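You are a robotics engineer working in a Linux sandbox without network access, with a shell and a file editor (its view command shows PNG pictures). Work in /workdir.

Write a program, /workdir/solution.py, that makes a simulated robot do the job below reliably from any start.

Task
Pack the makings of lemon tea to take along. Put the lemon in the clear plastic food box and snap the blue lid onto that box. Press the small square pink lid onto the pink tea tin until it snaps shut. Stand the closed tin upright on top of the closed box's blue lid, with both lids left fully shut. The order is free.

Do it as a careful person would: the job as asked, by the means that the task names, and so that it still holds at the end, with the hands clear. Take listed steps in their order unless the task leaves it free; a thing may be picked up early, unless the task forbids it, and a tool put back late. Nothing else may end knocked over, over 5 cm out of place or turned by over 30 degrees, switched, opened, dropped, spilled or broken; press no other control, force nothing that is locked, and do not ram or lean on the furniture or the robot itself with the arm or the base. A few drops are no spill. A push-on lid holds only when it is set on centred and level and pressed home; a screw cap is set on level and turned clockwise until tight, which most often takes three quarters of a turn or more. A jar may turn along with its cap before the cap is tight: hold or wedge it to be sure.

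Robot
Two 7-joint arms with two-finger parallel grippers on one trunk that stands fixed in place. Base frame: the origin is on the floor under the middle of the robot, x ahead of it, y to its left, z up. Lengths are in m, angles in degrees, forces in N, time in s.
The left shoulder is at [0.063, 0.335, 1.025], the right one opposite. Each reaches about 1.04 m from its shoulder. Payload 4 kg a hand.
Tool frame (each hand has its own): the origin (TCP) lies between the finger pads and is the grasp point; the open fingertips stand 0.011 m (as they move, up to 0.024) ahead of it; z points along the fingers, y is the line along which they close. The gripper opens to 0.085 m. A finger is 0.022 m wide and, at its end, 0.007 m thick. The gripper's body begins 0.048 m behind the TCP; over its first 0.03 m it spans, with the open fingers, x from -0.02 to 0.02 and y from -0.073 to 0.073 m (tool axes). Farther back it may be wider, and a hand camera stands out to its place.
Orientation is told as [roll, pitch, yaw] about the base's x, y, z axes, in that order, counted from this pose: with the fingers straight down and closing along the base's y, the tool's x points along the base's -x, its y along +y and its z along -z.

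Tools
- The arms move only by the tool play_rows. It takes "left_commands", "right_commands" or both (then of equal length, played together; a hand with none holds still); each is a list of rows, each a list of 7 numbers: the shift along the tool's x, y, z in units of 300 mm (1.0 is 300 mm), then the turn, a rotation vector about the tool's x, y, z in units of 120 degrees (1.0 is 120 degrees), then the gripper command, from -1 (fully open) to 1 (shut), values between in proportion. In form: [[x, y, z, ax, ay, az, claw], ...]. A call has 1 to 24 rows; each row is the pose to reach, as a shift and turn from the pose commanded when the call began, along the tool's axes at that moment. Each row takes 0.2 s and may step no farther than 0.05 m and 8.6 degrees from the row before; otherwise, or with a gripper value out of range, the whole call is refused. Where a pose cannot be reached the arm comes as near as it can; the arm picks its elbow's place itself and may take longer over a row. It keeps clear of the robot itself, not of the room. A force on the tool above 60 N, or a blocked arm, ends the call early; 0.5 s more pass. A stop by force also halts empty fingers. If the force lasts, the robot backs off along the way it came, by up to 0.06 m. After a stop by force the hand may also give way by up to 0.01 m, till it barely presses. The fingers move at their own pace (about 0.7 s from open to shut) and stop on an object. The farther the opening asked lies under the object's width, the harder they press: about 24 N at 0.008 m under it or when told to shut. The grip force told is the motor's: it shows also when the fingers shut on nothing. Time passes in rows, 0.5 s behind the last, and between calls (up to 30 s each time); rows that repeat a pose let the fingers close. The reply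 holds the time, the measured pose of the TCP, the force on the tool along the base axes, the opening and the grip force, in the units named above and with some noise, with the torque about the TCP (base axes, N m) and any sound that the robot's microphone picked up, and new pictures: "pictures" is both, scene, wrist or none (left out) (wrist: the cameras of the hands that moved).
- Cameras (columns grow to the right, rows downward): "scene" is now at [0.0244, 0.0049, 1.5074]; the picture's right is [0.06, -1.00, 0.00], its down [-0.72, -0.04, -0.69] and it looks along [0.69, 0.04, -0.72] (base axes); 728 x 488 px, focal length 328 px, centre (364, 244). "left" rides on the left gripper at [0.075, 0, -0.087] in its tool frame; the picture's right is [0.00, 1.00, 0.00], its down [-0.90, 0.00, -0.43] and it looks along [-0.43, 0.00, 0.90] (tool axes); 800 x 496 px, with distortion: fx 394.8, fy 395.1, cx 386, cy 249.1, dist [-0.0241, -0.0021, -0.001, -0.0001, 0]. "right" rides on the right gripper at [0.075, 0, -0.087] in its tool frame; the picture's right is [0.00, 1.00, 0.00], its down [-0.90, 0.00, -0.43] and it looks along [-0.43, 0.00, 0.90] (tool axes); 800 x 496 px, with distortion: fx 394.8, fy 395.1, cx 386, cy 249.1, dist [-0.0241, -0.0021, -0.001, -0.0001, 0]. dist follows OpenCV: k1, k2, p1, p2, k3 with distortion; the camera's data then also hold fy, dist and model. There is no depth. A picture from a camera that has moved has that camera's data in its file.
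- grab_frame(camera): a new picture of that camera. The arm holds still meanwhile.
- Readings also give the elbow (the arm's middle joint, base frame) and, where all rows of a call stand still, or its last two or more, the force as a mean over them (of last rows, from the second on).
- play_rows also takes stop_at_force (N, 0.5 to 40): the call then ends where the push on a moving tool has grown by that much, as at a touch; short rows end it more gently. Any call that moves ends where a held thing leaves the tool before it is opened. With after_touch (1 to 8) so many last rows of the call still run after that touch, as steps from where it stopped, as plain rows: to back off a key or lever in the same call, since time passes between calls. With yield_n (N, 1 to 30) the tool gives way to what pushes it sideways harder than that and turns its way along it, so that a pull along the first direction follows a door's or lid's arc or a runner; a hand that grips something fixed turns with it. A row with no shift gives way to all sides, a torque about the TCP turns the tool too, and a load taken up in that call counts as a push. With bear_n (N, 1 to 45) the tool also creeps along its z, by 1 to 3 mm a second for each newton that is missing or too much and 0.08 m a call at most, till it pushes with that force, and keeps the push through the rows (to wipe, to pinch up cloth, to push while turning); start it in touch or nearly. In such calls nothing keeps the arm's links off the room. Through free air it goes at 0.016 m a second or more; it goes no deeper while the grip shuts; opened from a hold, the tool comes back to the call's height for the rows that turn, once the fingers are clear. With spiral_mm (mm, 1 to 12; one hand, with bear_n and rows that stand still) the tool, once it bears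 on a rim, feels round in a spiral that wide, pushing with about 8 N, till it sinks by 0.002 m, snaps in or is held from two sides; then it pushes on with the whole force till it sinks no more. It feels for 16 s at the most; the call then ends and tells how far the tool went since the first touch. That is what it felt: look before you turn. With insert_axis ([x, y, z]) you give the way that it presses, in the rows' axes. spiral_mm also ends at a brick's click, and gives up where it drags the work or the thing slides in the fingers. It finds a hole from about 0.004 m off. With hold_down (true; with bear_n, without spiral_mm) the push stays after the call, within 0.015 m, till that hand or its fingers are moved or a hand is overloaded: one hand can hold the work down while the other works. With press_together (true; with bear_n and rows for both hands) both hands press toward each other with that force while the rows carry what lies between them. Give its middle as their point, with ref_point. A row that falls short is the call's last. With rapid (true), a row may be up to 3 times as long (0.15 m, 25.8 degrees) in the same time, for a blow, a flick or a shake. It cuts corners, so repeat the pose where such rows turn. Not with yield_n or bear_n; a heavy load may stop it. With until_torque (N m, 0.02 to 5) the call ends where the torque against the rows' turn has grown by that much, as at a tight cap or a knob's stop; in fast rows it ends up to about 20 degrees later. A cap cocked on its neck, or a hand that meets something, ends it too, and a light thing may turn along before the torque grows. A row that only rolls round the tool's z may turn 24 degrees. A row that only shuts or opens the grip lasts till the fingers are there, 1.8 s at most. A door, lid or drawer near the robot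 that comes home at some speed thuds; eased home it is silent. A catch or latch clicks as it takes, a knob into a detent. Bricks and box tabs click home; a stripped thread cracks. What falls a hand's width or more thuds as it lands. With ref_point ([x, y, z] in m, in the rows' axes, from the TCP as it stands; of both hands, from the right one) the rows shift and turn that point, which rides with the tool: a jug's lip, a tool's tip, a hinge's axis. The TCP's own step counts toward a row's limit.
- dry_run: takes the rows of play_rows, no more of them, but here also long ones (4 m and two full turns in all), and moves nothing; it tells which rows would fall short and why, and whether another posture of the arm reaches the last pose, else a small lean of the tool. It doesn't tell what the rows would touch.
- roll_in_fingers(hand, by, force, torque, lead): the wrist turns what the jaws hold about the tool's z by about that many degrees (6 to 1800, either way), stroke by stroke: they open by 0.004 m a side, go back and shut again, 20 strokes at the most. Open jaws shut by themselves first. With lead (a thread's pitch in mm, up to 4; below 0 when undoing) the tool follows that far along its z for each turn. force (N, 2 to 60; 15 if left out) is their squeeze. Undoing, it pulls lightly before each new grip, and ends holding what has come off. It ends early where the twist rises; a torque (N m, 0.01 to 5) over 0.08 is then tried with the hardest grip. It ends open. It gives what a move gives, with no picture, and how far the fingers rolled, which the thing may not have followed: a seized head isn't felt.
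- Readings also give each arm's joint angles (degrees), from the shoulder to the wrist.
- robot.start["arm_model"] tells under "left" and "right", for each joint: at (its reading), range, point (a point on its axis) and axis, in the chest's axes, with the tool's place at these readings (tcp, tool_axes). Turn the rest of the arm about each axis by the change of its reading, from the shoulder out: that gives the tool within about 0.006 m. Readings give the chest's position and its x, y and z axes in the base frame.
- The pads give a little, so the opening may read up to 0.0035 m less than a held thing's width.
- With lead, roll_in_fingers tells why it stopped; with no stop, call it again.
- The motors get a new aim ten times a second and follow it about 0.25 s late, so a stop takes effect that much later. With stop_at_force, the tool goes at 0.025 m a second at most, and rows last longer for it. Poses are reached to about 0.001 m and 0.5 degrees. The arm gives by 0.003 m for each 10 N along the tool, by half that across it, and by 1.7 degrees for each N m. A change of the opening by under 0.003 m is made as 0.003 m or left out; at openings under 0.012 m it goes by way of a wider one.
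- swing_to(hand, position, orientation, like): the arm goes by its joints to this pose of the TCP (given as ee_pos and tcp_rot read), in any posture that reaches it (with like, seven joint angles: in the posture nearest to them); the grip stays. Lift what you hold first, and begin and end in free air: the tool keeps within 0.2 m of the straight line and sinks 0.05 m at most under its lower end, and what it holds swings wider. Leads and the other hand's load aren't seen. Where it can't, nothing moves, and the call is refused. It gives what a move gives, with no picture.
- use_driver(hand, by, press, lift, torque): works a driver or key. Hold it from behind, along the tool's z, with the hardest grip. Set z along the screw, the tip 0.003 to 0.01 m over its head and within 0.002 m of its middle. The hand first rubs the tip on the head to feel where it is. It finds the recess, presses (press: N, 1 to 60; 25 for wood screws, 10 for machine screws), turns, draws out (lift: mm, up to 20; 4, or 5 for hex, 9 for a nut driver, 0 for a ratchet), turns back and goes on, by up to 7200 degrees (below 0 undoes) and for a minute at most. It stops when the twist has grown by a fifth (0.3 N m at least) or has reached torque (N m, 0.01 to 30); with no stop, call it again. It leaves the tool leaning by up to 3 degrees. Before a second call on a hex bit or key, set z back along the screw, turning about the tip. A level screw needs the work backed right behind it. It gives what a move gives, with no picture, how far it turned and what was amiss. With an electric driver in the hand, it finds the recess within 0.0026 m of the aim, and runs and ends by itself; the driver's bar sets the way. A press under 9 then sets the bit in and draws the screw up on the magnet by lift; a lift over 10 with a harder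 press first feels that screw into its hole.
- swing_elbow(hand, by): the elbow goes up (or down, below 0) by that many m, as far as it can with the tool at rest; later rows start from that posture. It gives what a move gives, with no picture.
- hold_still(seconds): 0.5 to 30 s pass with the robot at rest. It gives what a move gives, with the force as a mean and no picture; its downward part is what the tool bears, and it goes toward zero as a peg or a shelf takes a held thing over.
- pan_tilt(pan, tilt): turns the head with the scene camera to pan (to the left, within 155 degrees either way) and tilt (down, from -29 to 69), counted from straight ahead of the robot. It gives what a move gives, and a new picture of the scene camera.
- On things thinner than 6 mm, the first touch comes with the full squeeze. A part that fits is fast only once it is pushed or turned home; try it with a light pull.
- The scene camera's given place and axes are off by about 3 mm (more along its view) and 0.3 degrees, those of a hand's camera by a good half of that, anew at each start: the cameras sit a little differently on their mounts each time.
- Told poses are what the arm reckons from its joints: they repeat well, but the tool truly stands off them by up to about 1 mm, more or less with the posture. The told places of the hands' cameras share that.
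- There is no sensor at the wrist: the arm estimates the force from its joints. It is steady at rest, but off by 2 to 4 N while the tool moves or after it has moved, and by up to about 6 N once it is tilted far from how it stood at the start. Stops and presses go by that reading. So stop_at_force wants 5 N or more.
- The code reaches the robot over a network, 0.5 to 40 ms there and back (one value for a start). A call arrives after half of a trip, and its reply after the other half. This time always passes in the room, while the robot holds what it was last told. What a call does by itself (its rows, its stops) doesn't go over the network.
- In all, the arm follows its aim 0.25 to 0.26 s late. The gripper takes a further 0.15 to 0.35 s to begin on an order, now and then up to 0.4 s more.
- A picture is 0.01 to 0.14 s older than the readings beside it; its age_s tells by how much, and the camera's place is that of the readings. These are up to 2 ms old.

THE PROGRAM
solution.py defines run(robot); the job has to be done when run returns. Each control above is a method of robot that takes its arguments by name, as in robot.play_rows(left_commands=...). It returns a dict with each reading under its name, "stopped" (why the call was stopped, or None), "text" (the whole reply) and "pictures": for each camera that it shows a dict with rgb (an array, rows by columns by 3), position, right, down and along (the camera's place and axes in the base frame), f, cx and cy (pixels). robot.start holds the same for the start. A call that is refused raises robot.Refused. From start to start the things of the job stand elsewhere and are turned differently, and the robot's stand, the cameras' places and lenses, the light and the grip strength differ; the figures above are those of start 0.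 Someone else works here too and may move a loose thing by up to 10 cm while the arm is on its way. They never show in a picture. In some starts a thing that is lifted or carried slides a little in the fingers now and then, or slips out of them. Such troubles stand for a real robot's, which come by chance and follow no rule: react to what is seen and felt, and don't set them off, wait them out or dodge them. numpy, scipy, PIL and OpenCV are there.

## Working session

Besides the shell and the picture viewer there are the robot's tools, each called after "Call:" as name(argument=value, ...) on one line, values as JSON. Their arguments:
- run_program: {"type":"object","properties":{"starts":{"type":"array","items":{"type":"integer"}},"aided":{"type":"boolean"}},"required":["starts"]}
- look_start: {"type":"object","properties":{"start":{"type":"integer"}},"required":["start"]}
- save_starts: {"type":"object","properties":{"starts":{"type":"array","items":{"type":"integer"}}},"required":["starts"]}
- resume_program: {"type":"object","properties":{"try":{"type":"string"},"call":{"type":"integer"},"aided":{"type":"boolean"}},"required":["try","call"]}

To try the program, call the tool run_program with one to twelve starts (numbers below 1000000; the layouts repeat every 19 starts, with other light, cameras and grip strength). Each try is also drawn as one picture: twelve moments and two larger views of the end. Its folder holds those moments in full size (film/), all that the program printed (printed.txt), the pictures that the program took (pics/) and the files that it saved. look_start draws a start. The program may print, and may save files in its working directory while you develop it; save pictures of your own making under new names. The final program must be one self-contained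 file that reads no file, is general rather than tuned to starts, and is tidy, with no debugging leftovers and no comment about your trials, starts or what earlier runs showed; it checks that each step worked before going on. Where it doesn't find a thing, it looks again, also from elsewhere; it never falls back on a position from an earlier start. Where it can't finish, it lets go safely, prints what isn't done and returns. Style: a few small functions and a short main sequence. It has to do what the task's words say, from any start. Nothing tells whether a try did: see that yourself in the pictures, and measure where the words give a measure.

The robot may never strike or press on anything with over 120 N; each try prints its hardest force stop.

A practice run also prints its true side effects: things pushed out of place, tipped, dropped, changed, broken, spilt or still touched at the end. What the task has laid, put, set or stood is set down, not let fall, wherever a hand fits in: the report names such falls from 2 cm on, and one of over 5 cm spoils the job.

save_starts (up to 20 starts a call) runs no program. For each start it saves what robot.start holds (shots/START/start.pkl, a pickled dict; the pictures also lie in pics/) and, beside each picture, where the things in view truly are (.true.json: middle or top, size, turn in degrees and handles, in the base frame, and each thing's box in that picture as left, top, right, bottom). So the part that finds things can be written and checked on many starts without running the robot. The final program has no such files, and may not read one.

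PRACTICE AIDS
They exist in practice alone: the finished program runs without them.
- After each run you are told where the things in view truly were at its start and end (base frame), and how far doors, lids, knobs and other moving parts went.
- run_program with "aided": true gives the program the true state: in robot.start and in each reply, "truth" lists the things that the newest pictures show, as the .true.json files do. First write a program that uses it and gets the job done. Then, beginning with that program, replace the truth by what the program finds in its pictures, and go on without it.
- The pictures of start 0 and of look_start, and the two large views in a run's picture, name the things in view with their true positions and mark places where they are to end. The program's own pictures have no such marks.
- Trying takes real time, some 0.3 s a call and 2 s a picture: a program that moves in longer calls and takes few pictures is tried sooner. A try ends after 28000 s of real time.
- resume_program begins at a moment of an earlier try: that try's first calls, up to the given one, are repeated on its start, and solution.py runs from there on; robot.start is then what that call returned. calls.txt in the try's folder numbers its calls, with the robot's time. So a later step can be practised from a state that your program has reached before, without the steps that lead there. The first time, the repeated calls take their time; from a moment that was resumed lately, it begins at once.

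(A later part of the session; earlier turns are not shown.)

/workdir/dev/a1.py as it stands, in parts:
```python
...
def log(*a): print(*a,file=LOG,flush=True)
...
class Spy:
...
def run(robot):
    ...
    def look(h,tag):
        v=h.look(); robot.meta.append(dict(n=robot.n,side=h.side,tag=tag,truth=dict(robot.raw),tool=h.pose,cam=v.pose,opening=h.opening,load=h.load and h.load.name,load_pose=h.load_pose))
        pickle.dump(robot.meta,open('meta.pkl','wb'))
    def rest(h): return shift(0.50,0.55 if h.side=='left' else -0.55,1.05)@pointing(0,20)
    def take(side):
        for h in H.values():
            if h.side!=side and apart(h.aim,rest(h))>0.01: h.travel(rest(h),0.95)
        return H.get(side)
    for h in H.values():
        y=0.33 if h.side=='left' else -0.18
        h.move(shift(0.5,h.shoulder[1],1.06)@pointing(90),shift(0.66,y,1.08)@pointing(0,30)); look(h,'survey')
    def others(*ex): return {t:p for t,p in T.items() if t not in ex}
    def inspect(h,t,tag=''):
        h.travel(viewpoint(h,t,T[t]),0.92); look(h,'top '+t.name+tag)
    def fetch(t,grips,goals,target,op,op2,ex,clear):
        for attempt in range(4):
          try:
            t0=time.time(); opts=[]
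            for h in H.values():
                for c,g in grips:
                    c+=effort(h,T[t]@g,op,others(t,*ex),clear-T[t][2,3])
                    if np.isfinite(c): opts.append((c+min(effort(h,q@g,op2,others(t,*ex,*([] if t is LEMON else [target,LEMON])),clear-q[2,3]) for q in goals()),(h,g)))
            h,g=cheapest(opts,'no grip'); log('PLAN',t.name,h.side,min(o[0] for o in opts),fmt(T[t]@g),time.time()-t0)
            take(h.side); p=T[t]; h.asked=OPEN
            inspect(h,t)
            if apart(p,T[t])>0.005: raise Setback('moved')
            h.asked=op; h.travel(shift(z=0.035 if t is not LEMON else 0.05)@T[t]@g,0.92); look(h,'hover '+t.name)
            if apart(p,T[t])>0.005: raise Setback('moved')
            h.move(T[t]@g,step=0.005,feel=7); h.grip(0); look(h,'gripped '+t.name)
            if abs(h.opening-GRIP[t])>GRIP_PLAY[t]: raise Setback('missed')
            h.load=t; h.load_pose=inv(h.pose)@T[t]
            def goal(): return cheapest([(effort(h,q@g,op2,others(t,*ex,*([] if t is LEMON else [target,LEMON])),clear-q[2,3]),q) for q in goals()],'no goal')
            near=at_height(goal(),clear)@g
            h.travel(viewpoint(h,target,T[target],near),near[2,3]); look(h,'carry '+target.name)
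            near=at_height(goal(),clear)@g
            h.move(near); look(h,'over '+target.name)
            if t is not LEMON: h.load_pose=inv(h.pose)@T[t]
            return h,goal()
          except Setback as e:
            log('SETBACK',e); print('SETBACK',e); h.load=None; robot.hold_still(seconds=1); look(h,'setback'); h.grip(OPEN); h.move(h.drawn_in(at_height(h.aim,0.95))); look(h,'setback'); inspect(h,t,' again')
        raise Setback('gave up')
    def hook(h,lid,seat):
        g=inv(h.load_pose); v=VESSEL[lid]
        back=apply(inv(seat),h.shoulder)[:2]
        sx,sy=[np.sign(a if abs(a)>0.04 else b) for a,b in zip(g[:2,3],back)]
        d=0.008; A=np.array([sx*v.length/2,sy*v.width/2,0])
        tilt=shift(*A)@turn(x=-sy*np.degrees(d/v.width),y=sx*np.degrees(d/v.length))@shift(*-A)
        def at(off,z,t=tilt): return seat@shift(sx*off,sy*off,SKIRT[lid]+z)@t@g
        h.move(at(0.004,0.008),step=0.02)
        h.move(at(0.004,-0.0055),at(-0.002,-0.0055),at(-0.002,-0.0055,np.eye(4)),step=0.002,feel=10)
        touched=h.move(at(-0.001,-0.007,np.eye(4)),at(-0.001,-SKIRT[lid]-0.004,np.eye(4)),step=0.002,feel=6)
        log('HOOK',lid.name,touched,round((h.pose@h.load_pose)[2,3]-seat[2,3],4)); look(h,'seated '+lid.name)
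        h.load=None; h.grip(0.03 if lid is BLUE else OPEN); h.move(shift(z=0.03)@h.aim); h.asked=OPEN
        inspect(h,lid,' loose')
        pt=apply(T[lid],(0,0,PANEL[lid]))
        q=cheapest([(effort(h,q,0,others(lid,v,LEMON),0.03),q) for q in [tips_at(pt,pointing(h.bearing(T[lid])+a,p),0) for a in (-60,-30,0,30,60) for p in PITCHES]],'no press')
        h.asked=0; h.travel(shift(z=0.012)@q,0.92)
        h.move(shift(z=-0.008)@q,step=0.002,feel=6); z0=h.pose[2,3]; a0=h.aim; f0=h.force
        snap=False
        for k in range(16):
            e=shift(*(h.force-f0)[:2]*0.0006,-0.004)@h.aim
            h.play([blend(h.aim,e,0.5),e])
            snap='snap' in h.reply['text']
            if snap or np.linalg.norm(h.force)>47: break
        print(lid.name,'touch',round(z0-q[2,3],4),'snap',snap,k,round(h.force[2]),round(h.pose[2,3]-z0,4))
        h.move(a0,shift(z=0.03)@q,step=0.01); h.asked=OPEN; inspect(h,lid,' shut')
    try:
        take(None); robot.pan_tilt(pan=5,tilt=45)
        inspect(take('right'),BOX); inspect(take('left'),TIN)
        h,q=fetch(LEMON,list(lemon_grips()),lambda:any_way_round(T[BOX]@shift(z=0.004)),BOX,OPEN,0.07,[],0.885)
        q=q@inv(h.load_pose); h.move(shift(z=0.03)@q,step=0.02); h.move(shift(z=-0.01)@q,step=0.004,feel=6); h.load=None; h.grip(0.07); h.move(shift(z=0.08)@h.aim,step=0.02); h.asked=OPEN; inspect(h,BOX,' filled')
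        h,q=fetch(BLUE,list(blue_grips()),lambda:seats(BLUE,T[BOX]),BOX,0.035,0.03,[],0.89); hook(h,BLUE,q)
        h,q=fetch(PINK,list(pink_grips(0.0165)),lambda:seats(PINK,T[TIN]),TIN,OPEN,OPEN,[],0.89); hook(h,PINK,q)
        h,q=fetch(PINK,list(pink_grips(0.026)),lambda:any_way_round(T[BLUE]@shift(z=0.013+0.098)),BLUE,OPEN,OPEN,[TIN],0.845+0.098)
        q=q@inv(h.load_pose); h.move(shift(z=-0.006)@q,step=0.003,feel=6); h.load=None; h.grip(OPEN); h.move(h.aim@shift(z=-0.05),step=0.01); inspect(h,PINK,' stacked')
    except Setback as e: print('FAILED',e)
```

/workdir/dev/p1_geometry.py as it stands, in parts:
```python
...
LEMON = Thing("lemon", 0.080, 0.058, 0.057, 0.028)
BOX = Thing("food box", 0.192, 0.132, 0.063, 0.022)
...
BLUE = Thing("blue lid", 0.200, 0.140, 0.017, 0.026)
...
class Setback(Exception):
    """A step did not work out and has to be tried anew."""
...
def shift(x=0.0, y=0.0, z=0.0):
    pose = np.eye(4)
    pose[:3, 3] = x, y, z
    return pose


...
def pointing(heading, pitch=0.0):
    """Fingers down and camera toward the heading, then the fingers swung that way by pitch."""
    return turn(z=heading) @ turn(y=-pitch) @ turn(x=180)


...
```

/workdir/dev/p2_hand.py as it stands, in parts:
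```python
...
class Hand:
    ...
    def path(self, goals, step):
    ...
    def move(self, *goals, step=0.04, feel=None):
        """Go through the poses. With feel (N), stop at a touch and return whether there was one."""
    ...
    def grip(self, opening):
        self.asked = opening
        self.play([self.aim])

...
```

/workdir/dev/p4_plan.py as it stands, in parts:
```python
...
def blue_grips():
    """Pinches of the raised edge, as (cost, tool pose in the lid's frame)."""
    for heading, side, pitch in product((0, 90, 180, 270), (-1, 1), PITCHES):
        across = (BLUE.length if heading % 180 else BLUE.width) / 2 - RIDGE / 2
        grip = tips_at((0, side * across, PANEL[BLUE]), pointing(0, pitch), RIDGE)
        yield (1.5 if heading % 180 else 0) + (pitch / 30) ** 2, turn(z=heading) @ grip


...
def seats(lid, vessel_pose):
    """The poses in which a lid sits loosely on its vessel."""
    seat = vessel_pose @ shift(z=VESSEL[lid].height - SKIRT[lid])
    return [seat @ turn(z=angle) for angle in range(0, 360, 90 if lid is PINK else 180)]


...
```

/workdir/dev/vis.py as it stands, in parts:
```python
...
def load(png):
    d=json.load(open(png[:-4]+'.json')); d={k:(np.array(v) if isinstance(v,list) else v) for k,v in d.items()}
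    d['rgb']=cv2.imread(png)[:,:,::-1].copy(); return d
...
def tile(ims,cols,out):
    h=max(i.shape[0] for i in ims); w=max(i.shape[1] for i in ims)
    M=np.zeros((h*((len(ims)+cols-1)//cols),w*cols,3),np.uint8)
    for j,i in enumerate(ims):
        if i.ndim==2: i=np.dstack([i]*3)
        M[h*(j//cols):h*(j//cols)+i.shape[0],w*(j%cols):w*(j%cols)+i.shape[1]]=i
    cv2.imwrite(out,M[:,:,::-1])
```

```bash
cd /workdir/runs; for i in 2 7 1 11; do echo == $i; grep -v grab_frame 008_start$i/log.txt | awk '/PLAN pink/{p=1} /HOOK pink/{p=0;exit} p' | cut -c1-120 | tail -n +7; done; for i in 1 2 3 5 6 7 8 10 11; do echo -n "$i: "; awk '/PLAN lemon/{p=1} /PLAN blue/{p=0} p' 008_start$i/log.txt | grep -o "op 0.0[45][0-9]*" | tr '\n' ' '; echo; done
```

```text
== 2
  71 t114.7 l n11 [0.8007, 0.2035, 0.938] [0.0, 30.1, 143.1] F [-1.8, 0.6, 0.0] op 0.0815 [-6, 51, -22, 57, 2, 47, 31]
      TRUE pink lid [0.8, 0.204, 0.929] -127.0 0 [0.92, 0.938]
  73 t115.8 l n3 [0.8612, 0.1138, 0.9078] [-0.2, 30.0, 143.1] F [0.6, 0.6, 1.0] op 0.0815 [5, 64, -18, 33, 3, 56, 25]
      TRUE pink lid [0.861, 0.115, 0.899] -127.0 0 [0.889, 0.908]
      TRUE pink lid [0.861, 0.115, 0.899] -127.0 0 [0.89, 0.908]
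  75 t117.0 l n2 [0.8514, 0.112, 0.9064] [-7.6, 36.0, 138.9] F [-0.8, -1.3, -0.2] op 0.0815 [4, 56, -17, 54, 5, 34, 25]
      TRUE pink lid [0.852, 0.113, 0.897] -127.0 9 [0.88, 0.915]
  76 t121.8 l n20 [0.8631, 0.1122, 0.8934] [-1.1, 30.7, 142.4] F [-1.9, 1.2, 1.7] op 0.0815 [5, 64, -18, 35, 4, 52, 26] 
      TRUE tea tin [0.864, 0.114, 0.816] 49.0 0 [0.76, 0.873]
      TRUE pink lid [0.863, 0.113, 0.882] -127.0 1 [0.871, 0.892]
  77 t123.6 l n12 [0.8621, 0.1128, 0.894] [-0.4, 30.5, 142.7] F [-0.9, 1.3, 1.3] op 0.0815 [5, 64, -18, 35, 3, 53, 26] s
      TRUE pink lid [0.861, 0.114, 0.882] -127.0 1 [0.872, 0.892]
== 7
      TRUE pink lid [0.7, 0.299, 0.769] -90.0 0 [0.76, 0.778]
  71 t113.0 l n15 [0.7411, -0.0806, 0.9085] [0.2, 30.0, 174.1] F [-2.0, -1.6, 1.7] op 0.0815 [36, 57, 0, 47, 19, 50, -39
      TRUE pink lid [0.741, -0.081, 0.899] -96.0 0 [0.89, 0.908]
  73 t114.3 l n4 [0.8319, 0.0092, 0.9083] [0.4, 30.0, 174.2] F [-1.8, -3.4, 2.0] op 0.0815 [25, 63, -4, 33, 16, 55, -25]
      TRUE pink lid [0.832, 0.009, 0.899] -96.0 0 [0.889, 0.908]
  75 t115.3 l n2 [0.8255, 0.0171, 0.9077] [8.3, 36.1, 178.4] F [-1.6, -2.4, 0.9] op 0.0815 [21, 56, -7, 54, 19, 34, -31]
      TRUE pink lid [0.827, 0.015, 0.895] -97.0 11 [0.876, 0.915]
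  76 t119.7 l n20 [0.8314, 0.0086, 0.8943] [1.8, 31.5, 174.6] F [-1.3, -2.3, 5.5] op 0.0815 [23, 62, -6, 39, 19, 49, -28
      TRUE tea tin [0.833, 0.006, 0.816] -2.0 0 [0.76, 0.873]
      TRUE pink lid [0.831, 0.008, 0.882] -96.0 2 [0.871, 0.893]
  77 t121.2 l n12 [0.831, 0.0097, 0.8947] [0.8, 30.1, 174.6] F [-1.1, -2.0, 3.4] op 0.0815 [24, 63, -6, 35, 19, 53, -27]
      TRUE tea tin [0.833, 0.007, 0.816] -1.0 0 [0.76, 0.873]
      TRUE pink lid [0.831, 0.01, 0.882] -96.0 1 [0.872, 0.892]
== 1
      TRUE pink lid [0.7, 0.349, 0.769] -90.0 0 [0.76, 0.778]
  71 t114.4 l n11 [0.7323, 0.3044, 0.9051] [0.0, 7.9, 148.2] F [-1.5, 0.2, -1.9] op 0.0818 [-17, 60, -53, 50, 43, 77, 10
      TRUE pink lid [0.732, 0.305, 0.898] -122.0 0 [0.889, 0.907]
      TRUE pink lid [0.732, 0.305, 0.898] -122.0 0 [0.889, 0.908]
  73 t115.5 l n3 [0.7321, 0.2167, 0.906] [-0.1, 7.9, 147.9] F [-1.4, 1.7, 0.4] op 0.0818 [-8, 61, -52, 48, 43, 77, 4]
      TRUE pink lid [0.732, 0.217, 0.899] -122.0 0 [0.89, 0.908]
  75 t116.4 l n2 [0.7226, 0.2141, 0.905] [-6.3, 14.3, 146.7] F [-1.5, 1.0, 0.2] op 0.0818 [-11, 54, -51, 65, 48, 62, -5]
      TRUE pink lid [0.723, 0.215, 0.898] -122.0 9 [0.881, 0.915]
  76 t121.1 l n20 [0.7332, 0.2154, 0.8836] [0.0, 7.8, 147.8] F [-2.9, 0.6, 0.7] op 0.0818 [-8, 62, -52, 49, 44, 75, 3]
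      TRUE tea tin [0.732, 0.217, 0.816] 148.0 0 [0.76, 0.873]
      TRUE pink lid [0.733, 0.216, 0.876] -122.0 1 [0.867, 0.886]
  77 t123.2 l n8 [0.7329, 0.2157, 0.8755] [-0.1, 8.1, 147.8] F [-3.1, 2.4, 4.5] op 0.0818 [-8, 62, -52, 51, 44, 73, 2]
      TRUE tea tin [0.732, 0.216, 0.817] 148.0 0 [0.76, 0.873]
      TRUE pink lid [0.732, 0.216, 0.868] -122.0 0 [0.859, 0.878]
== 11
  71 t117.5 l n7 [0.6544, 0.3416, 0.9632] [0.1, -0.3, -174.3] F [0.7, 0.3, 0.3] op 0.0817 [-2, 43, -1, 57, 1, 79, -5]
      TRUE pink lid [0.656, 0.342, 0.959] -84.0 0 [0.95, 0.968]
  73 t118.9 l n4 [0.715, 0.2208, 0.9033] [-0.1, 0.0, -173.8] F [-0.2, 1.0, 0.6] op 0.0817 [9, 57, -1, 40, 0, 82, -16]
      TRUE pink lid [0.717, 0.221, 0.899] -84.0 0 [0.89, 0.908]
  75 t119.8 l n2 [0.7059, 0.2266, 0.9008] [6.3, 6.2, -173.4] F [-0.9, 0.1, 1.6] op 0.0817 [5, 48, -3, 59, -1, 64, -13]
      TRUE pink lid [0.708, 0.227, 0.897] -84.0 9 [0.879, 0.914]
  76 t124.4 l n20 [0.7151, 0.2195, 0.8793] [-0.3, -0.1, -173.9] F [0.0, 0.3, 0.4] op 0.0817 [9, 58, 0, 42, 1, 79, -16]
      TRUE tea tin [0.716, 0.221, 0.816] 96.0 0 [0.76, 0.873]
      TRUE pink lid [0.717, 0.22, 0.875] -84.0 0 [0.866, 0.884]
  77 t126.5 l n7 [0.7148, 0.2206, 0.8727] [-0.2, -0.1, -173.9] F [-0.1, 0.5, 1.3] op 0.0817 [9, 58, 0, 43, 0, 78, -15] s
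      TRUE pink lid [0.716, 0.221, 0.868] -84.0 0 [0.859, 0.878]
1: op 0.0514 op 0.0511 op 0.0511 op 0.0511 op 0.0511 
2: op 0.0532 op 0.0525 op 0.0525 op 0.0525 op 0.0525 
3: op 0.0493 op 0.0493 op 0.0493 op 0.0493 op 0.0493 
5: op 0.0537 op 0.0527 op 0.0527 op 0.0527 op 0.0527 
6: op 0.0504 op 0.0488 op 0.0488 op 0.0488 op 0.0484 
7: op 0.0515 op 0.0512 op 0.0512 op 0.0512 op 0.0515 
8: op 0.0491 op 0.0483 op 0.0483 op 0.0483 op 0.0483 
10: op 0.0533 op 0.0528 op 0.0528 op 0.0528 op 0.0528 
11: op 0.0536 op 0.0536 op 0.0536 op 0.0536 op 0.0536 
```

```bash
cd /workdir; cat > dev/data.py <<'E'
import glob,pickle,re,os,numpy as np
from dev.vis import load,tile
def frames(pattern):
    for d in sorted(glob.glob('/workdir/runs/'+pattern)):
        if not os.path.exists(d+'/meta.pkl'): continue
        M=pickle.load(open(d+'/meta.pkl','rb'))
        fs=[f for f in sorted(glob.glob(d+'/pics/*.png')) if not os.path.basename(f).startswith('000') and ('scene' not in f or any(m['side']=='scene' for m in M))]
        if len(fs)!=len(M): print('mismatch',d,len(fs),len(M))
        for m,f in zip(M,fs):
            m['file']=f; m['run']=os.path.basename(d); yield m
E
cat > t.py <<'E'
from dev.data import *
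import cv2
F=list(frames('008_start3'))
print([(m['tag'],m['file'][-14:]) for m in F])
ims=[cv2.resize(load(m['file'])['rgb'],None,fx=.4,fy=.4,interpolation=cv2.INTER_AREA) for m in F]
tile(ims,5,'pics/a.png')
E
python3 t.py; du -sh runs; df -h . | tail -1
```

```text
[('survey', 's/003_left.png'), ('survey', '/006_right.png'), ('top food box', '/012_right.png'), ('top tea tin', 's/016_left.png'), ('top lemon', 's/019_left.png'), ('hover lemon', 's/021_left.png'), ('gripped lemon', 's/025_left.png'), ('carry food box', 's/028_left.png'), ('over food box', 's/030_left.png'), ('top food box filled', 's/037_left.png'), ('top blue lid', '/041_right.png'), ('hover blue lid', '/044_right.png'), ('gripped blue lid', '/047_right.png'), ('carry food box', '/050_right.png'), ('over food box', '/052_right.png'), ('seated blue lid', '/057_right.png'), ('top blue lid loose', '/062_right.png'), ('top blue lid shut', '/076_right.png'), ('top pink lid', 's/080_left.png'), ('hover pink lid', 's/083_left.png'), ('gripped pink lid', 's/086_left.png'), ('carry tea tin', 's/089_left.png'), ('over tea tin', 's/091_left.png'), ('seated pink lid', 's/096_left.png'), ('top pink lid loose', 's/100_left.png'), ('top pink lid shut', 's/110_left.png'), ('top pink lid', 's/112_left.png'), ('hover pink lid', 's/114_left.png'), ('gripped pink lid', 's/117_left.png'), ('carry blue lid', 's/120_left.png'), ('over blue lid', 's/122_left.png'), ('top pink lid stacked', 's/127_left.png')]
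326M	runs
/dev/vda        252G  1.8G   80G   3% /
```

View /workdir/pics/a.png

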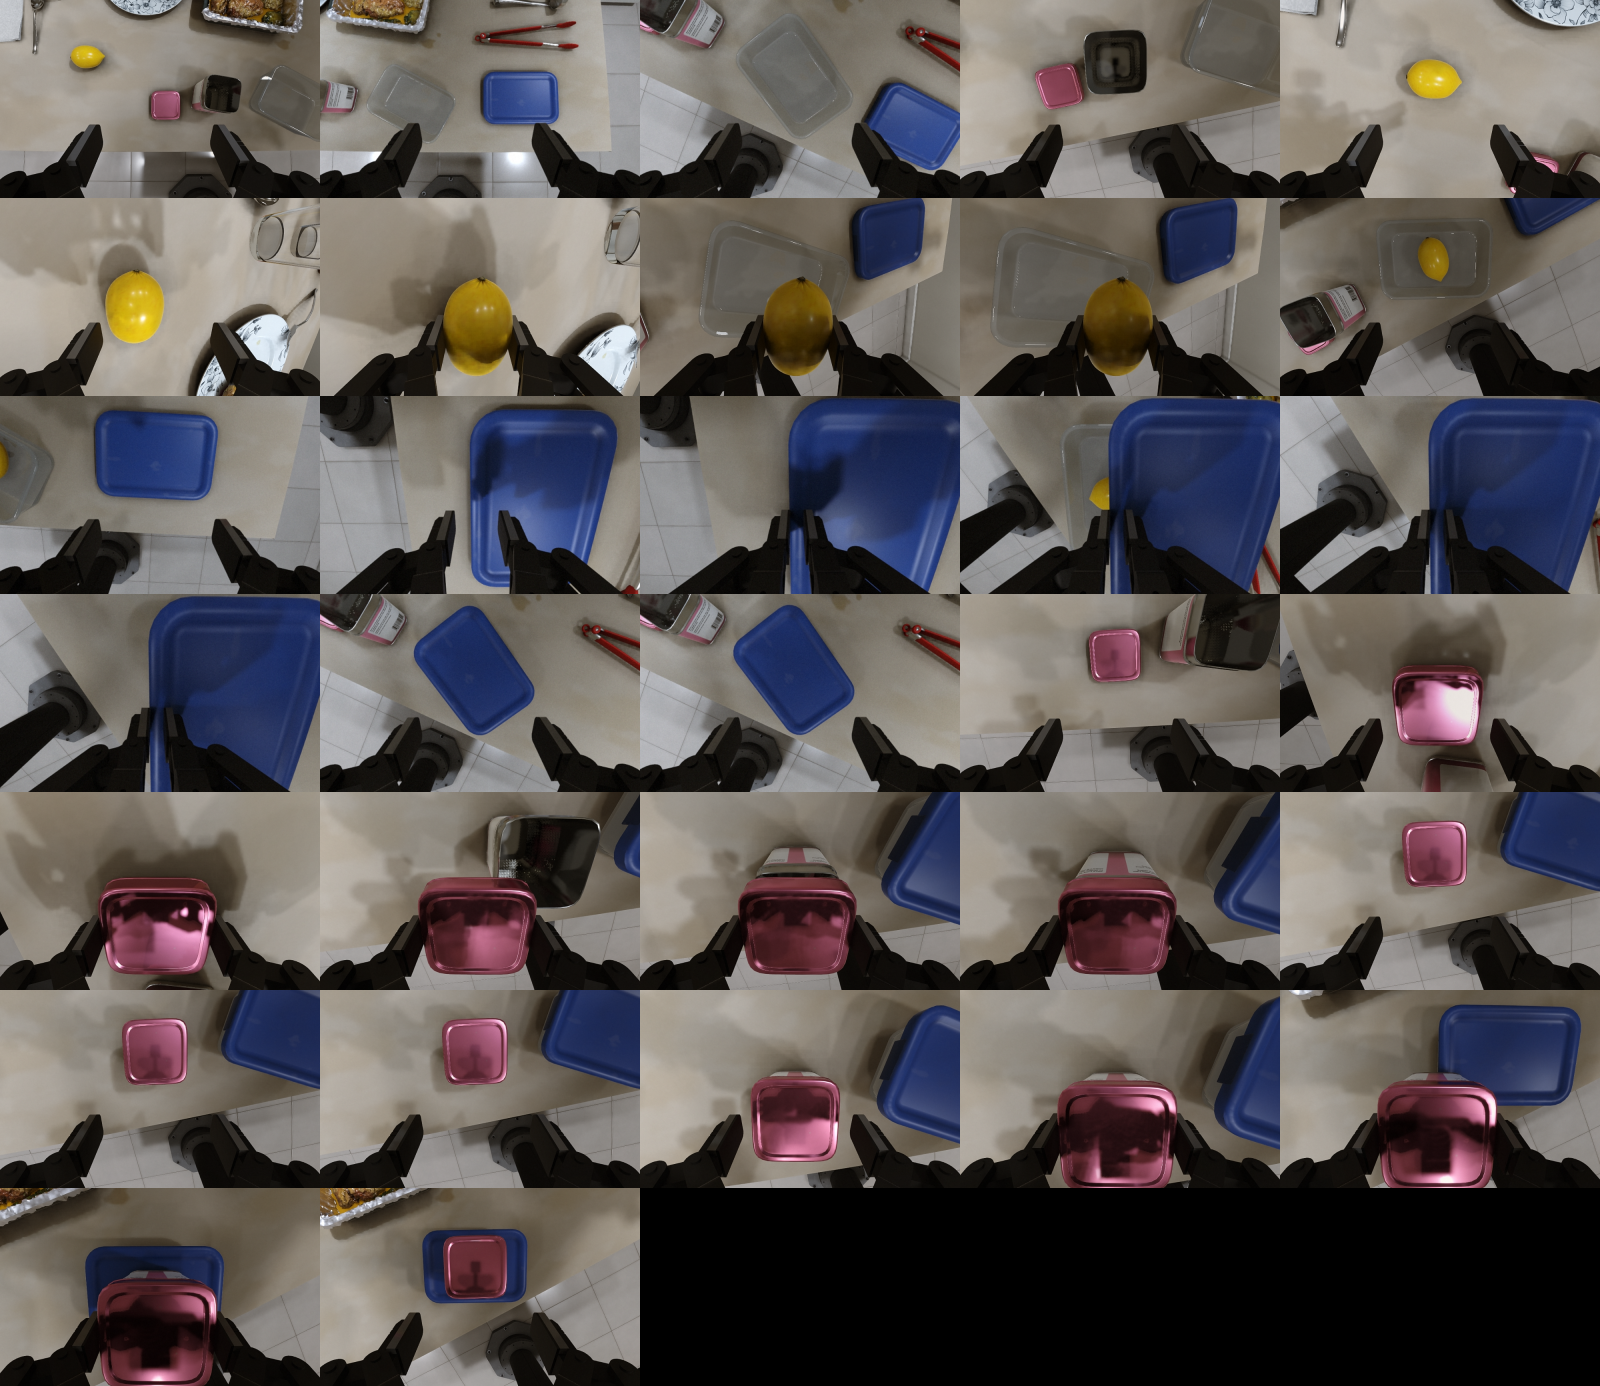

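```bash
cd /workdir; cat > t.py <<'E'
from dev.data import *
import cv2
D='runs/008_start3/pics/'
def g(f,x0,y0,x1,y1,s,gain=1.6): return cv2.resize(np.clip(load(D+f)['rgb'][y0:y1,x0:x1]*gain,0,255).astype(np.uint8),None,fx=s,fy=s,interpolation=cv2.INTER_CUBIC)
tile([g('096_left.png',400,0,800,300,1.9),g('091_left.png',200,110,600,496,1.5),g('016_left.png',120,290,310,440,4,2.5),g('016_left.png',280,60,500,250,3)],2,'pics/a.png')
E
python3 t.py
python3 - <<'E'
s=open('dev/a1.py').read()
s=s.replace("""        h.move(shift(0.5,h.shoulder[1],1.06)@pointing(90),shift(0.66,y,1.08)@pointing(0,30)); look(h,'survey')
""","""        am=robot.start['arm_model'][h.side]; way=np.sign(am['at'][6]*am['axis'][6][2])
        h.move(shift(0.5,h.shoulder[1],1.06)@pointing(90*way),shift(0.64,y,1.08)@pointing(0,24)); look(h,'survey')
""").replace("y=0.33 if h.side=='left' else -0.18","y=0.3 if h.side=='left' else -0.12")
s=s.replace("h.grip(0); look","h.grip(0.052 if t is LEMON else 0); look")
s=s.replace("d=0.008;","d=0.009;").replace("-0.0055","-0.006").replace("h.move(at(0.004,0.008),step=0.02)","h.move(at(0.004,0.012),step=0.006); look(h,'tilted '+lid.name)")
s=s.replace("print(lid.name,'touch'","log(lid.name,'touch'").replace("        snap=False\n","        snap=False\n        if z0-q[2,3]>0.003 or T[lid][2,3]>seat[2,3]+0.003: raise Setback('not seated '+lid.name)\n")
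s=s.replace("""        h,q=fetch(BLUE,list(blue_grips()),lambda:seats(BLUE,T[BOX]),BOX,0.035,0.03,[],0.89); hook(h,BLUE,q)""","""        h,q=fetch(BLUE,list(blue_grips()),lambda:seats(BLUE,T[BOX]),BOX,0.035,0.03,[],0.85); hook(h,BLUE,q)""")
open('dev/a1.py','w').write(s)
E
cat dev/p1_geometry.py dev/p3_view.py dev/p2_hand.py dev/p4_plan.py dev/a1.py > solution.py
```

```text
(no output)
```

View /workdir/pics/a.png

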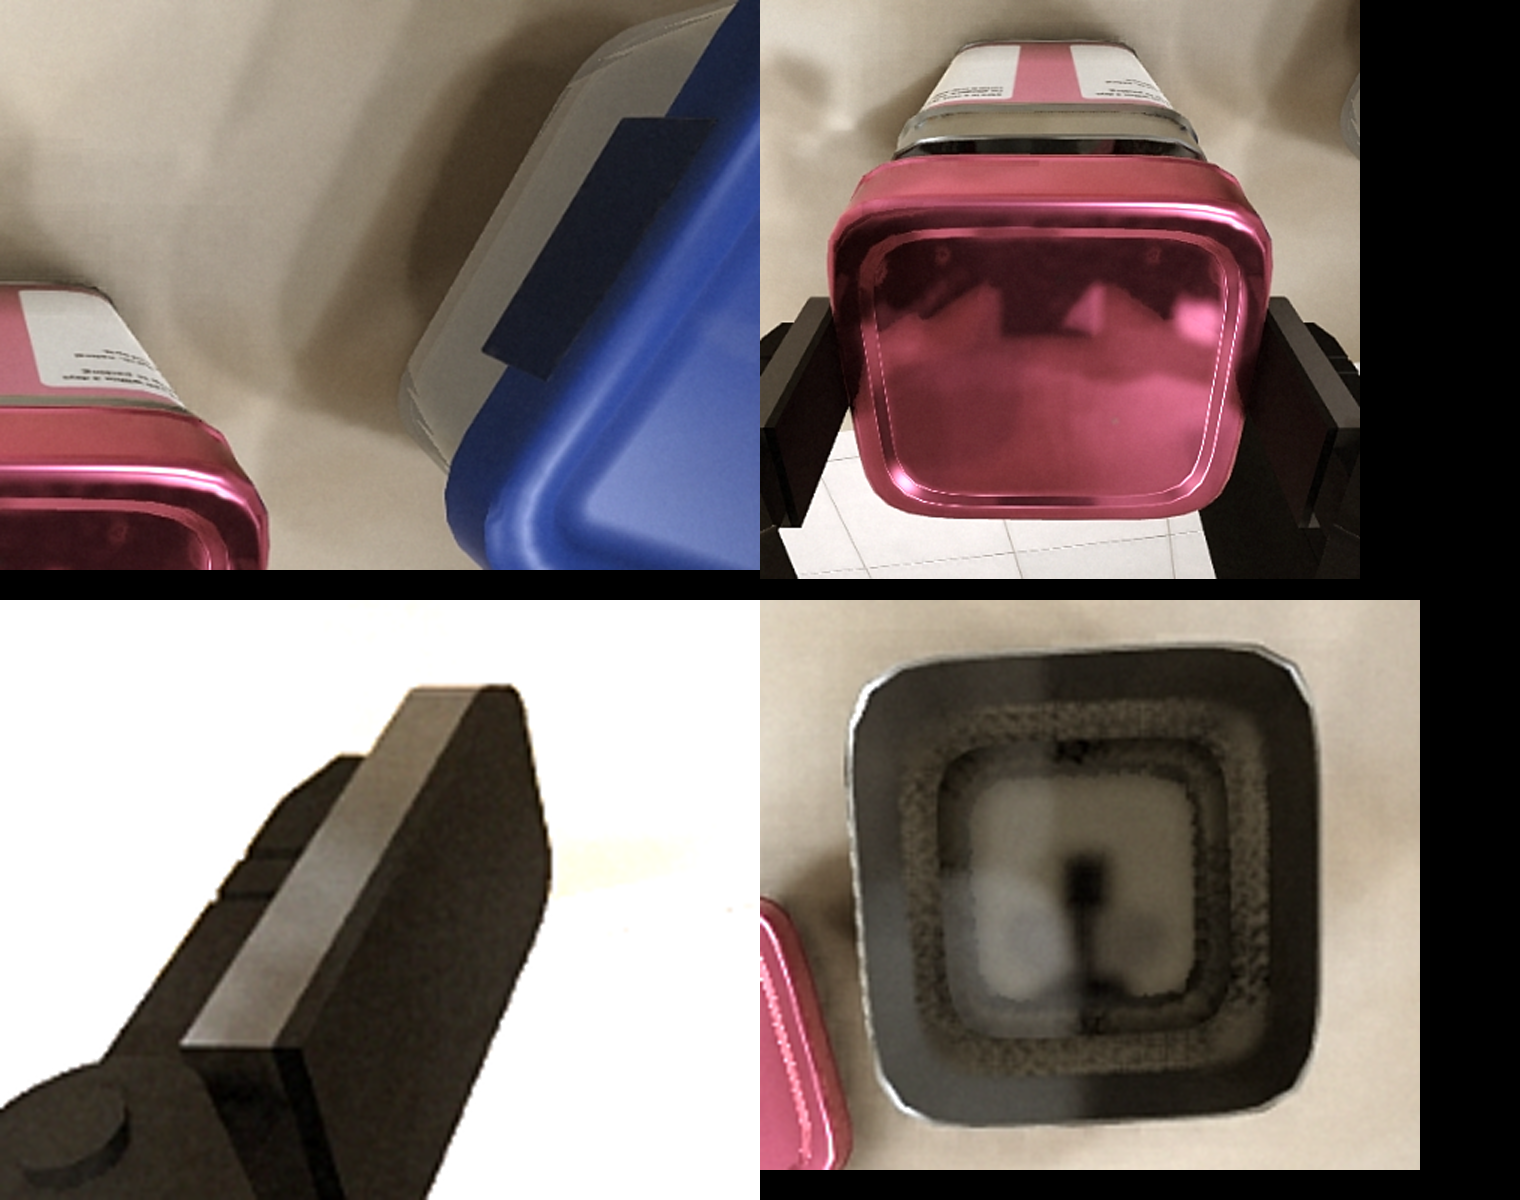

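Call:
run_program(starts=[4,9,12,13,14,15,16,17,18,5,7,8], aided=true)

```text
start 4: the program ran to its end; ended at 159 s after 107 calls; force stops 0; side effects: none; picture: runs/009_start4/film.png
truly, at the start (base frame, m): lemon middle [0.86, 0.276, 0.788], turned -147.0 degrees; food box top [0.729, -0.084, 0.764], turned 17.0 degrees; food box middle [0.729, -0.084, 0.791], turned 17.0 degrees; tea tin middle [0.677, 0.104, 0.816], turned -100.0 degrees; lid middle [0.77, -0.3, 0.768], turned -90.0 degrees
truly, at the end (base frame, m): food box middle [0.73, -0.083, 0.791], turned 17.0 degrees; tea tin middle [0.731, -0.082, 0.882], turned -118.0 degrees; lid middle [0.73, -0.083, 0.821], turned 17.0 degrees; lid middle [0.731, -0.082, 0.933], turned -118.0 degrees; spinach clump middle [0.991, -0.011, 0.77]; spinach clump middle [0.985, 0.083, 0.769]; tongs middle [0.953, -0.326, 0.775], turned -88.0 degrees

start 9: the program ran to its end; ended at 170 s after 110 calls; force stops 0; side effects: none; picture: runs/009_start9/film.png
truly, at the start (base frame, m): lemon middle [0.81, 0.144, 0.788], turned 170.0 degrees; food box top [0.726, -0.062, 0.764], turned 162.0 degrees; food box middle [0.726, -0.062, 0.791], turned 162.0 degrees; tea tin middle [0.669, 0.145, 0.816], turned -72.0 degrees; lid middle [0.72, -0.35, 0.768], turned -90.0 degrees; lid middle [0.7, 0.25, 0.769], turned -90.0 degrees
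truly, at the end (base frame, m): food box middle [0.728, -0.061, 0.791], turned 162.0 degrees; tea tin middle [0.728, -0.061, 0.882], turned -63.0 degrees; lid middle [0.728, -0.061, 0.821], turned -18.0 degrees; lid middle [0.728, -0.061, 0.933], turned -153.0 degrees; baked chicken thigh middle [1.0, 0.054, 0.776]; tongs middle [0.903, -0.376, 0.775], turned -88.0 degrees

start 12: the program ran to its end; ended at 72 s after 44 calls; force stops 0; side effects: none; picture: runs/009_start12/film.png
truly, at the start (base frame, m): lemon middle [0.808, 0.132, 0.788], turned -157.0 degrees; food box top [0.728, -0.115, 0.764], turned -69.0 degrees; food box middle [0.728, -0.115, 0.791], turned -69.0 degrees; tea tin middle [0.616, 0.067, 0.816], turned -48.0 degrees; lid middle [0.72, -0.35, 0.768], turned -90.0 degrees; lid middle [0.7, 0.25, 0.769], turned -90.0 degrees
truly, at the end (base frame, m): lemon middle [0.726, -0.106, 0.793], turned 167.0 degrees; food box middle [0.73, -0.114, 0.791], turned -68.0 degrees; tea tin middle [0.616, 0.067, 0.816], turned -48.0 degrees; lid middle [0.73, -0.115, 0.823], turned -68.0 degrees; spinach clump middle [0.941, -0.061, 0.77]; spinach clump middle [0.935, 0.033, 0.769]; tongs middle [0.903, -0.376, 0.775], turned -88.0 degrees; baked chicken thigh middle [1.0, 0.054, 0.776]; lid middle [0.7, 0.25, 0.769], turned -90.0 degrees; baked chicken thigh middle [1.053, -0.059, 0.775]; spinach clump middle [1.051, 0.014, 0.773]; sauce ladle middle [0.992, -0.38, 0.79], turned -90.0 degrees
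FAILED the blue lid slipped out of the fingers

start 13: the program ran to its end; ended at 165 s after 106 calls; force stops 0; side effects: none; picture: runs/009_start13/film.png
truly, at the start (base frame, m): lemon middle [0.759, 0.445, 0.788], turned -88.0 degrees; food box top [0.675, -0.117, 0.764], turned 19.0 degrees; food box middle [0.675, -0.117, 0.791], turned 19.0 degrees; tea tin middle [0.707, 0.068, 0.816], turned -72.0 degrees; lid middle [0.72, -0.35, 0.768], turned -90.0 degrees; lid middle [0.7, 0.25, 0.769], turned -90.0 degrees
truly, at the end (base frame, m): lemon middle [0.666, -0.124, 0.792], turned -69.0 degrees; food box middle [0.676, -0.115, 0.791], turned 19.0 degrees; tea tin middle [0.676, -0.115, 0.882], turned -131.0 degrees; lid middle [0.676, -0.115, 0.821], turned 19.0 degrees; lid middle [0.676, -0.115, 0.933], turned 49.0 degrees; spinach clump middle [0.941, -0.061, 0.77]; spinach clump middle [0.935, 0.033, 0.769]

start 14: the program ran to its end; ended at 160 s after 106 calls; force stops 0; side effects: none; picture: runs/009_start14/film.png
truly, at the start (base frame, m): lemon middle [0.786, 0.355, 0.788], turned -82.0 degrees; food box top [0.686, -0.02, 0.764], turned 39.0 degrees; food box middle [0.686, -0.02, 0.791], turned 39.0 degrees; tea tin middle [0.649, 0.194, 0.816], turned -101.0 degrees; lid middle [0.67, -0.3, 0.768], turned -90.0 degrees
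truly, at the end (base frame, m): food box middle [0.688, -0.019, 0.791], turned 39.0 degrees; tea tin middle [0.688, -0.019, 0.882], turned -126.0 degrees; lid middle [0.688, -0.019, 0.821], turned -141.0 degrees; lid middle [0.688, -0.019, 0.933], turned 144.0 degrees; spinach clump middle [0.885, 0.083, 0.769]; baked chicken thigh middle [0.95, 0.104, 0.776]; baked chicken thigh middle [1.003, -0.009, 0.775]

start 15: the program ran to its end; ended at 159 s after 109 calls; force stops 0; side effects: none; picture: runs/009_start15/film.png
truly, at the start (base frame, m): lemon middle [0.793, 0.36, 0.788], turned -178.0 degrees; food box top [0.718, -0.074, 0.764], turned 98.0 degrees; food box middle [0.718, -0.074, 0.791], turned 98.0 degrees; tea tin middle [0.818, 0.176, 0.816], turned -88.0 degrees; lid middle [0.72, -0.35, 0.768], turned -90.0 degrees
truly, at the end (base frame, m): food box middle [0.719, -0.072, 0.791], turned 98.0 degrees; tea tin middle [0.72, -0.073, 0.882], turned -127.0 degrees; lid middle [0.719, -0.072, 0.821], turned -82.0 degrees; lid middle [0.72, -0.073, 0.933], turned -127.0 degrees; spinach clump middle [0.941, -0.061, 0.77]; spinach clump middle [0.935, 0.033, 0.769]; baked chicken thigh middle [1.0, 0.054, 0.776]; baked chicken thigh middle [1.053, -0.059, 0.775]; spinach clump middle [1.051, 0.014, 0.773]

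start 16: the program ran to its end; ended at 169 s after 112 calls; force stops 0; side effects: none; picture: runs/009_start16/film.png
truly, at the start (base frame, m): lemon middle [0.85, 0.239, 0.788], turned -59.0 degrees; food box top [0.787, -0.112, 0.764], turned -141.0 degrees; food box middle [0.787, -0.112, 0.791], turned -141.0 degrees; tea tin middle [0.704, 0.069, 0.816], turned 116.0 degrees; lid middle [0.77, -0.35, 0.768], turned -90.0 degrees
truly, at the end (base frame, m): food box middle [0.789, -0.112, 0.791], turned -141.0 degrees; tea tin middle [0.789, -0.112, 0.882], turned 114.0 degrees; lid middle [0.789, -0.112, 0.821], turned -141.0 degrees; lid middle [0.789, -0.112, 0.933], turned -156.0 degrees; spinach clump middle [0.991, -0.061, 0.77]; tongs middle [0.953, -0.376, 0.775], turned -88.0 degrees; baked chicken thigh middle [1.05, 0.054, 0.776]; baked chicken thigh middle [1.103, -0.059, 0.775]

start 17: the program ran to its end; ended at 103 s after 74 calls; force stops 0; side effects: food box/cap on the floor; picture: runs/009_start17/film.png
truly, at the start (base frame, m): lemon middle [0.791, 0.45, 0.788], turned 134.0 degrees; food box top [0.657, -0.023, 0.764], turned -178.0 degrees; food box middle [0.657, -0.023, 0.791], turned -178.0 degrees; tea tin middle [0.653, 0.111, 0.816], turned 85.0 degrees; lid middle [0.72, -0.3, 0.768], turned -90.0 degrees
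truly, at the end (base frame, m): lemon middle [0.662, -0.012, 0.792], turned 128.0 degrees; food box top [0.657, -0.023, 0.764], turned -178.0 degrees; food box middle [0.657, -0.023, 0.791], turned -178.0 degrees; tea tin middle [0.648, 0.242, 0.816], turned 67.0 degrees; lid middle [0.768, 0.1, 0.008], turned -30.0 degrees; spinach clump middle [0.935, 0.083, 0.769]; spinach clump middle [0.941, -0.011, 0.77]; lid middle [0.713, 0.323, 0.769], turned -104.0 degrees; baked chicken thigh middle [1.0, 0.104, 0.776]; baked chicken thigh middle [1.053, -0.009, 0.775]; pink serving spoon middle [1.077, 0.174, 0.816], turned 90.0 degrees; foil-lined baking pan middle [1.102, 0.048, 0.788], turned 170.0 degrees; baked chicken thigh middle [1.086, 0.288, 0.797]; spinach clump middle [1.144, -0.01, 0.772]
SETBACK the blue lid slipped out of the fingers
SETBACK the blue lid slipped out of the fingers
SETBACK no grip
SETBACK no grip
FAILED gave up

start 18: the program ran to its end; ended at 167 s after 110 calls; force stops 0; side effects: none; picture: runs/009_start18/film.png
truly, at the start (base frame, m): lemon middle [0.66, 0.448, 0.788], turned -97.0 degrees; food box top [0.658, 0.021, 0.764], turned 5.0 degrees; food box middle [0.658, 0.021, 0.791], turned 5.0 degrees; tea tin middle [0.774, 0.194, 0.816], turned -136.0 degrees; lid middle [0.72, -0.3, 0.768], turned -90.0 degrees; lid middle [0.7, 0.3, 0.769], turned -90.0 degrees
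truly, at the end (base frame, m): food box middle [0.659, 0.022, 0.791], turned 4.0 degrees; tea tin middle [0.659, 0.022, 0.882], turned -116.0 degrees; lid middle [0.659, 0.022, 0.821], turned 4.0 degrees; lid middle [0.659, 0.022, 0.933], turned -116.0 degrees

start 5: the program ran to its end; ended at 172 s after 121 calls; force stops 0; side effects: none; picture: runs/009_start5/film.png
truly, at the start (base frame, m): lemon middle [0.835, 0.46, 0.788], turned 133.0 degrees; food box top [0.658, -0.077, 0.764], turned -90.0 degrees; food box middle [0.658, -0.077, 0.791], turned -90.0 degrees; tea tin middle [0.806, 0.146, 0.816], turned -147.0 degrees; lid middle [0.72, -0.3, 0.768], turned -90.0 degrees
truly, at the end (base frame, m): food box middle [0.66, -0.075, 0.791], turned -90.0 degrees; tea tin middle [0.661, -0.076, 0.882], turned -120.0 degrees; lid middle [0.66, -0.075, 0.821], turned -90.0 degrees; lid middle [0.661, -0.076, 0.933], turned -120.0 degrees
SETBACK the pink lid slipped out of the fingers

start 7: the program ran to its end; ended at 154 s after 109 calls; force stops 0; side effects: none; picture: runs/009_start7/film.png
truly, at the start (base frame, m): lemon middle [0.812, 0.35, 0.788], turned -105.0 degrees; food box top [0.677, -0.073, 0.764], turned -71.0 degrees; food box middle [0.677, -0.073, 0.791], turned -71.0 degrees; tea tin middle [0.825, 0.074, 0.816], turned -7.0 degrees; lid middle [0.72, -0.3, 0.768], turned -90.0 degrees
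truly, at the end (base frame, m): food box middle [0.678, -0.07, 0.791], turned -71.0 degrees; tea tin middle [0.678, -0.07, 0.882], turned -26.0 degrees; lid middle [0.678, -0.07, 0.821], turned -71.0 degrees; lid middle [0.678, -0.07, 0.933], turned -116.0 degrees; spinach clump middle [0.941, -0.011, 0.77]; spinach clump middle [0.935, 0.083, 0.769]

start 8: the program ran to its end; ended at 166 s after 110 calls; force stops 0; side effects: none; picture: runs/009_start8/film.png
truly, at the start (base frame, m): lemon middle [0.799, 0.369, 0.788], turned -110.0 degrees; food box top [0.746, -0.05, 0.764], turned 86.0 degrees; food box middle [0.746, -0.05, 0.791], turned 86.0 degrees; tea tin middle [0.748, 0.17, 0.816], turned 87.0 degrees; lid middle [0.72, -0.3, 0.768], turned -90.0 degrees
truly, at the end (base frame, m): food box middle [0.748, -0.049, 0.791], turned 86.0 degrees; tea tin middle [0.748, -0.05, 0.882], turned 56.0 degrees; lid middle [0.748, -0.049, 0.821], turned -94.0 degrees; lid middle [0.748, -0.05, 0.933], turned -124.0 degrees; spinach clump middle [0.941, -0.011, 0.77]; spinach clump middle [0.935, 0.083, 0.769]; baked chicken thigh middle [1.0, 0.104, 0.776]; baked chicken thigh middle [1.053, -0.009, 0.775]; tongs middle [0.903, -0.326, 0.775], turned -88.0 degrees; spinach clump middle [1.051, 0.065, 0.773]
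```

```bash
cd /workdir/runs; grep -v grab_frame 009_start17/log.txt | awk '/PLAN blue/{p=1} p' | cut -c1-125 | grep -v "op 0.08" | head -42; echo; tail -9 009_start12/log.txt | cut -c1-170; echo; grep -B2 "SETBACK" 009_start5/log.txt | cut -c1-170
```

```text
PLAN blue lid right 1.2698983840756508 [0.656, -0.3, 0.7973] yaw -90.0 tilt 0.0 0.017630338668823242
  33 t63.8 r n16 [0.6561, -0.3001, 0.8328] [0.0, 0.0, 90.2] F [-0.1, 0.3, 0.8] op 0.0352 [14, 51, 23, 69, -20, 62, -79]
  35 t65.9 r n8 [0.6547, -0.2999, 0.7972] [0.1, 0.0, 90.3] F [0.1, 0.4, 2.3] op 0.0352 [13, 53, 22, 71, -20, 58, -78]
  36 t67.2 r n1 [0.6548, -0.2999, 0.7972] [0.0, 0.1, 90.3] F [0.1, 0.1, 2.1] op 0.012 [13, 53, 22, 71, -20, 58, -78]
      TRUE blue lid [0.719, -0.3, 0.768] -90.0 0 [0.76, 0.777]
  38 t68.8 r n16 [0.638, -0.229, 0.8931] [0.0, 0.3, 108.0] F [-0.9, -0.4, 0.6] op 0.0 [19, 45, 20, 68, -14, 68, -72] stopped 
      TRUE blue lid [0.7, -0.287, 0.768] -85.0 0 [0.76, 0.777]
SETBACK the blue lid slipped out of the fingers
  39 hold_still {'seconds': 1}
PLAN blue lid right 1.1647602091096532 [0.6362, -0.2926, 0.7973] yaw -85.0 tilt 0.0 0.0190889835357666
  48 t81.7 r n16 [0.6357, -0.2926, 0.8321] [0.0, 0.3, 95.0] F [-0.4, 0.0, 1.7] op 0.0352 [15, 48, 22, 75, -18, 59, -75]
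  50 t83.6 r n7 [0.6357, -0.2926, 0.797] [0.0, 0.3, 95.0] F [-0.3, -0.8, 3.0] op 0.0352 [14, 51, 21, 76, -19, 55, -74]
  51 t84.9 r n1 [0.6355, -0.2926, 0.7969] [0.0, 0.3, 95.0] F [-0.4, -0.7, 3.3] op 0.012 [14, 51, 21, 76, -19, 55, -74]
      TRUE blue lid [0.699, -0.287, 0.768] -85.0 0 [0.76, 0.777]
  53 t88.7 r n16 [0.5696, 0.0634, 0.9174] [0.1, 0.1, -178.0] F [-1.2, 0.3, 0.7] op 0.0 [38, 52, 2, 47, -2, 80, -34] stopped i
      TRUE tea tin [0.648, 0.242, 0.816] 67.0 0 [0.76, 0.873]
      TRUE blue lid [0.5, 0.141, 0.506] -171.0 137 [0.418, 0.595]
      TRUE pink lid [0.713, 0.323, 0.769] -104.0 0 [0.76, 0.778]
SETBACK the blue lid slipped out of the fingers
  54 hold_still {'seconds': 1}
      TRUE blue lid [0.768, 0.1, 0.008] -30.0 0 [0.0, 0.017]
SETBACK no grip
  61 hold_still {'seconds': 1}
SETBACK no grip
  68 hold_still {'seconds': 1}

      TRUE blue lid [0.727, -0.115, 0.856] -69.0 2 [0.844, 0.867]
  41 grab_frame {'camera': 'right'}
  42 t69.1 r n2 [0.6608, -0.135, 0.8785] [-3.8, 3.2, 110.9] F [-2.3, -1.4, 0.1] op 0.012 [27, 49, 18, 62, -11, 65, -80]
      TRUE blue lid [0.722, -0.113, 0.851] -69.0 4 [0.835, 0.867]
  43 grab_frame {'camera': 'right'}
  44 t72.5 r n18 [0.6689, -0.1379, 0.8599] [-3.5, 2.6, 110.8] F [-1.5, -1.1, -0.4] op 0.0 [26, 51, 17, 61, -12, 64, -79] stopped in row 15 (right hand): the held thing le
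      TRUE lemon [0.726, -0.106, 0.793] 167.0 15 [0.753, 0.833]
      TRUE food box [0.73, -0.114, 0.791] -68.0 0 [0.76, 0.823]
      TRUE blue lid [0.73, -0.115, 0.823] -68.0 0 [0.814, 0.831]

  68 t108.6 l n13 [0.6564, 0.1456, 0.9377] [0.1, 25.0, 123.2] F [0.0, 2.9, 0.4] op 0.0445 [-17, 45, -48, 79, 21, 47, 29] heard: thud stopped in row 13 (left hand): the he
      TRUE pink lid [0.658, 0.138, 0.769] -148.0 0 [0.76, 0.778]
SETBACK the pink lid slipped out of the fingers
```

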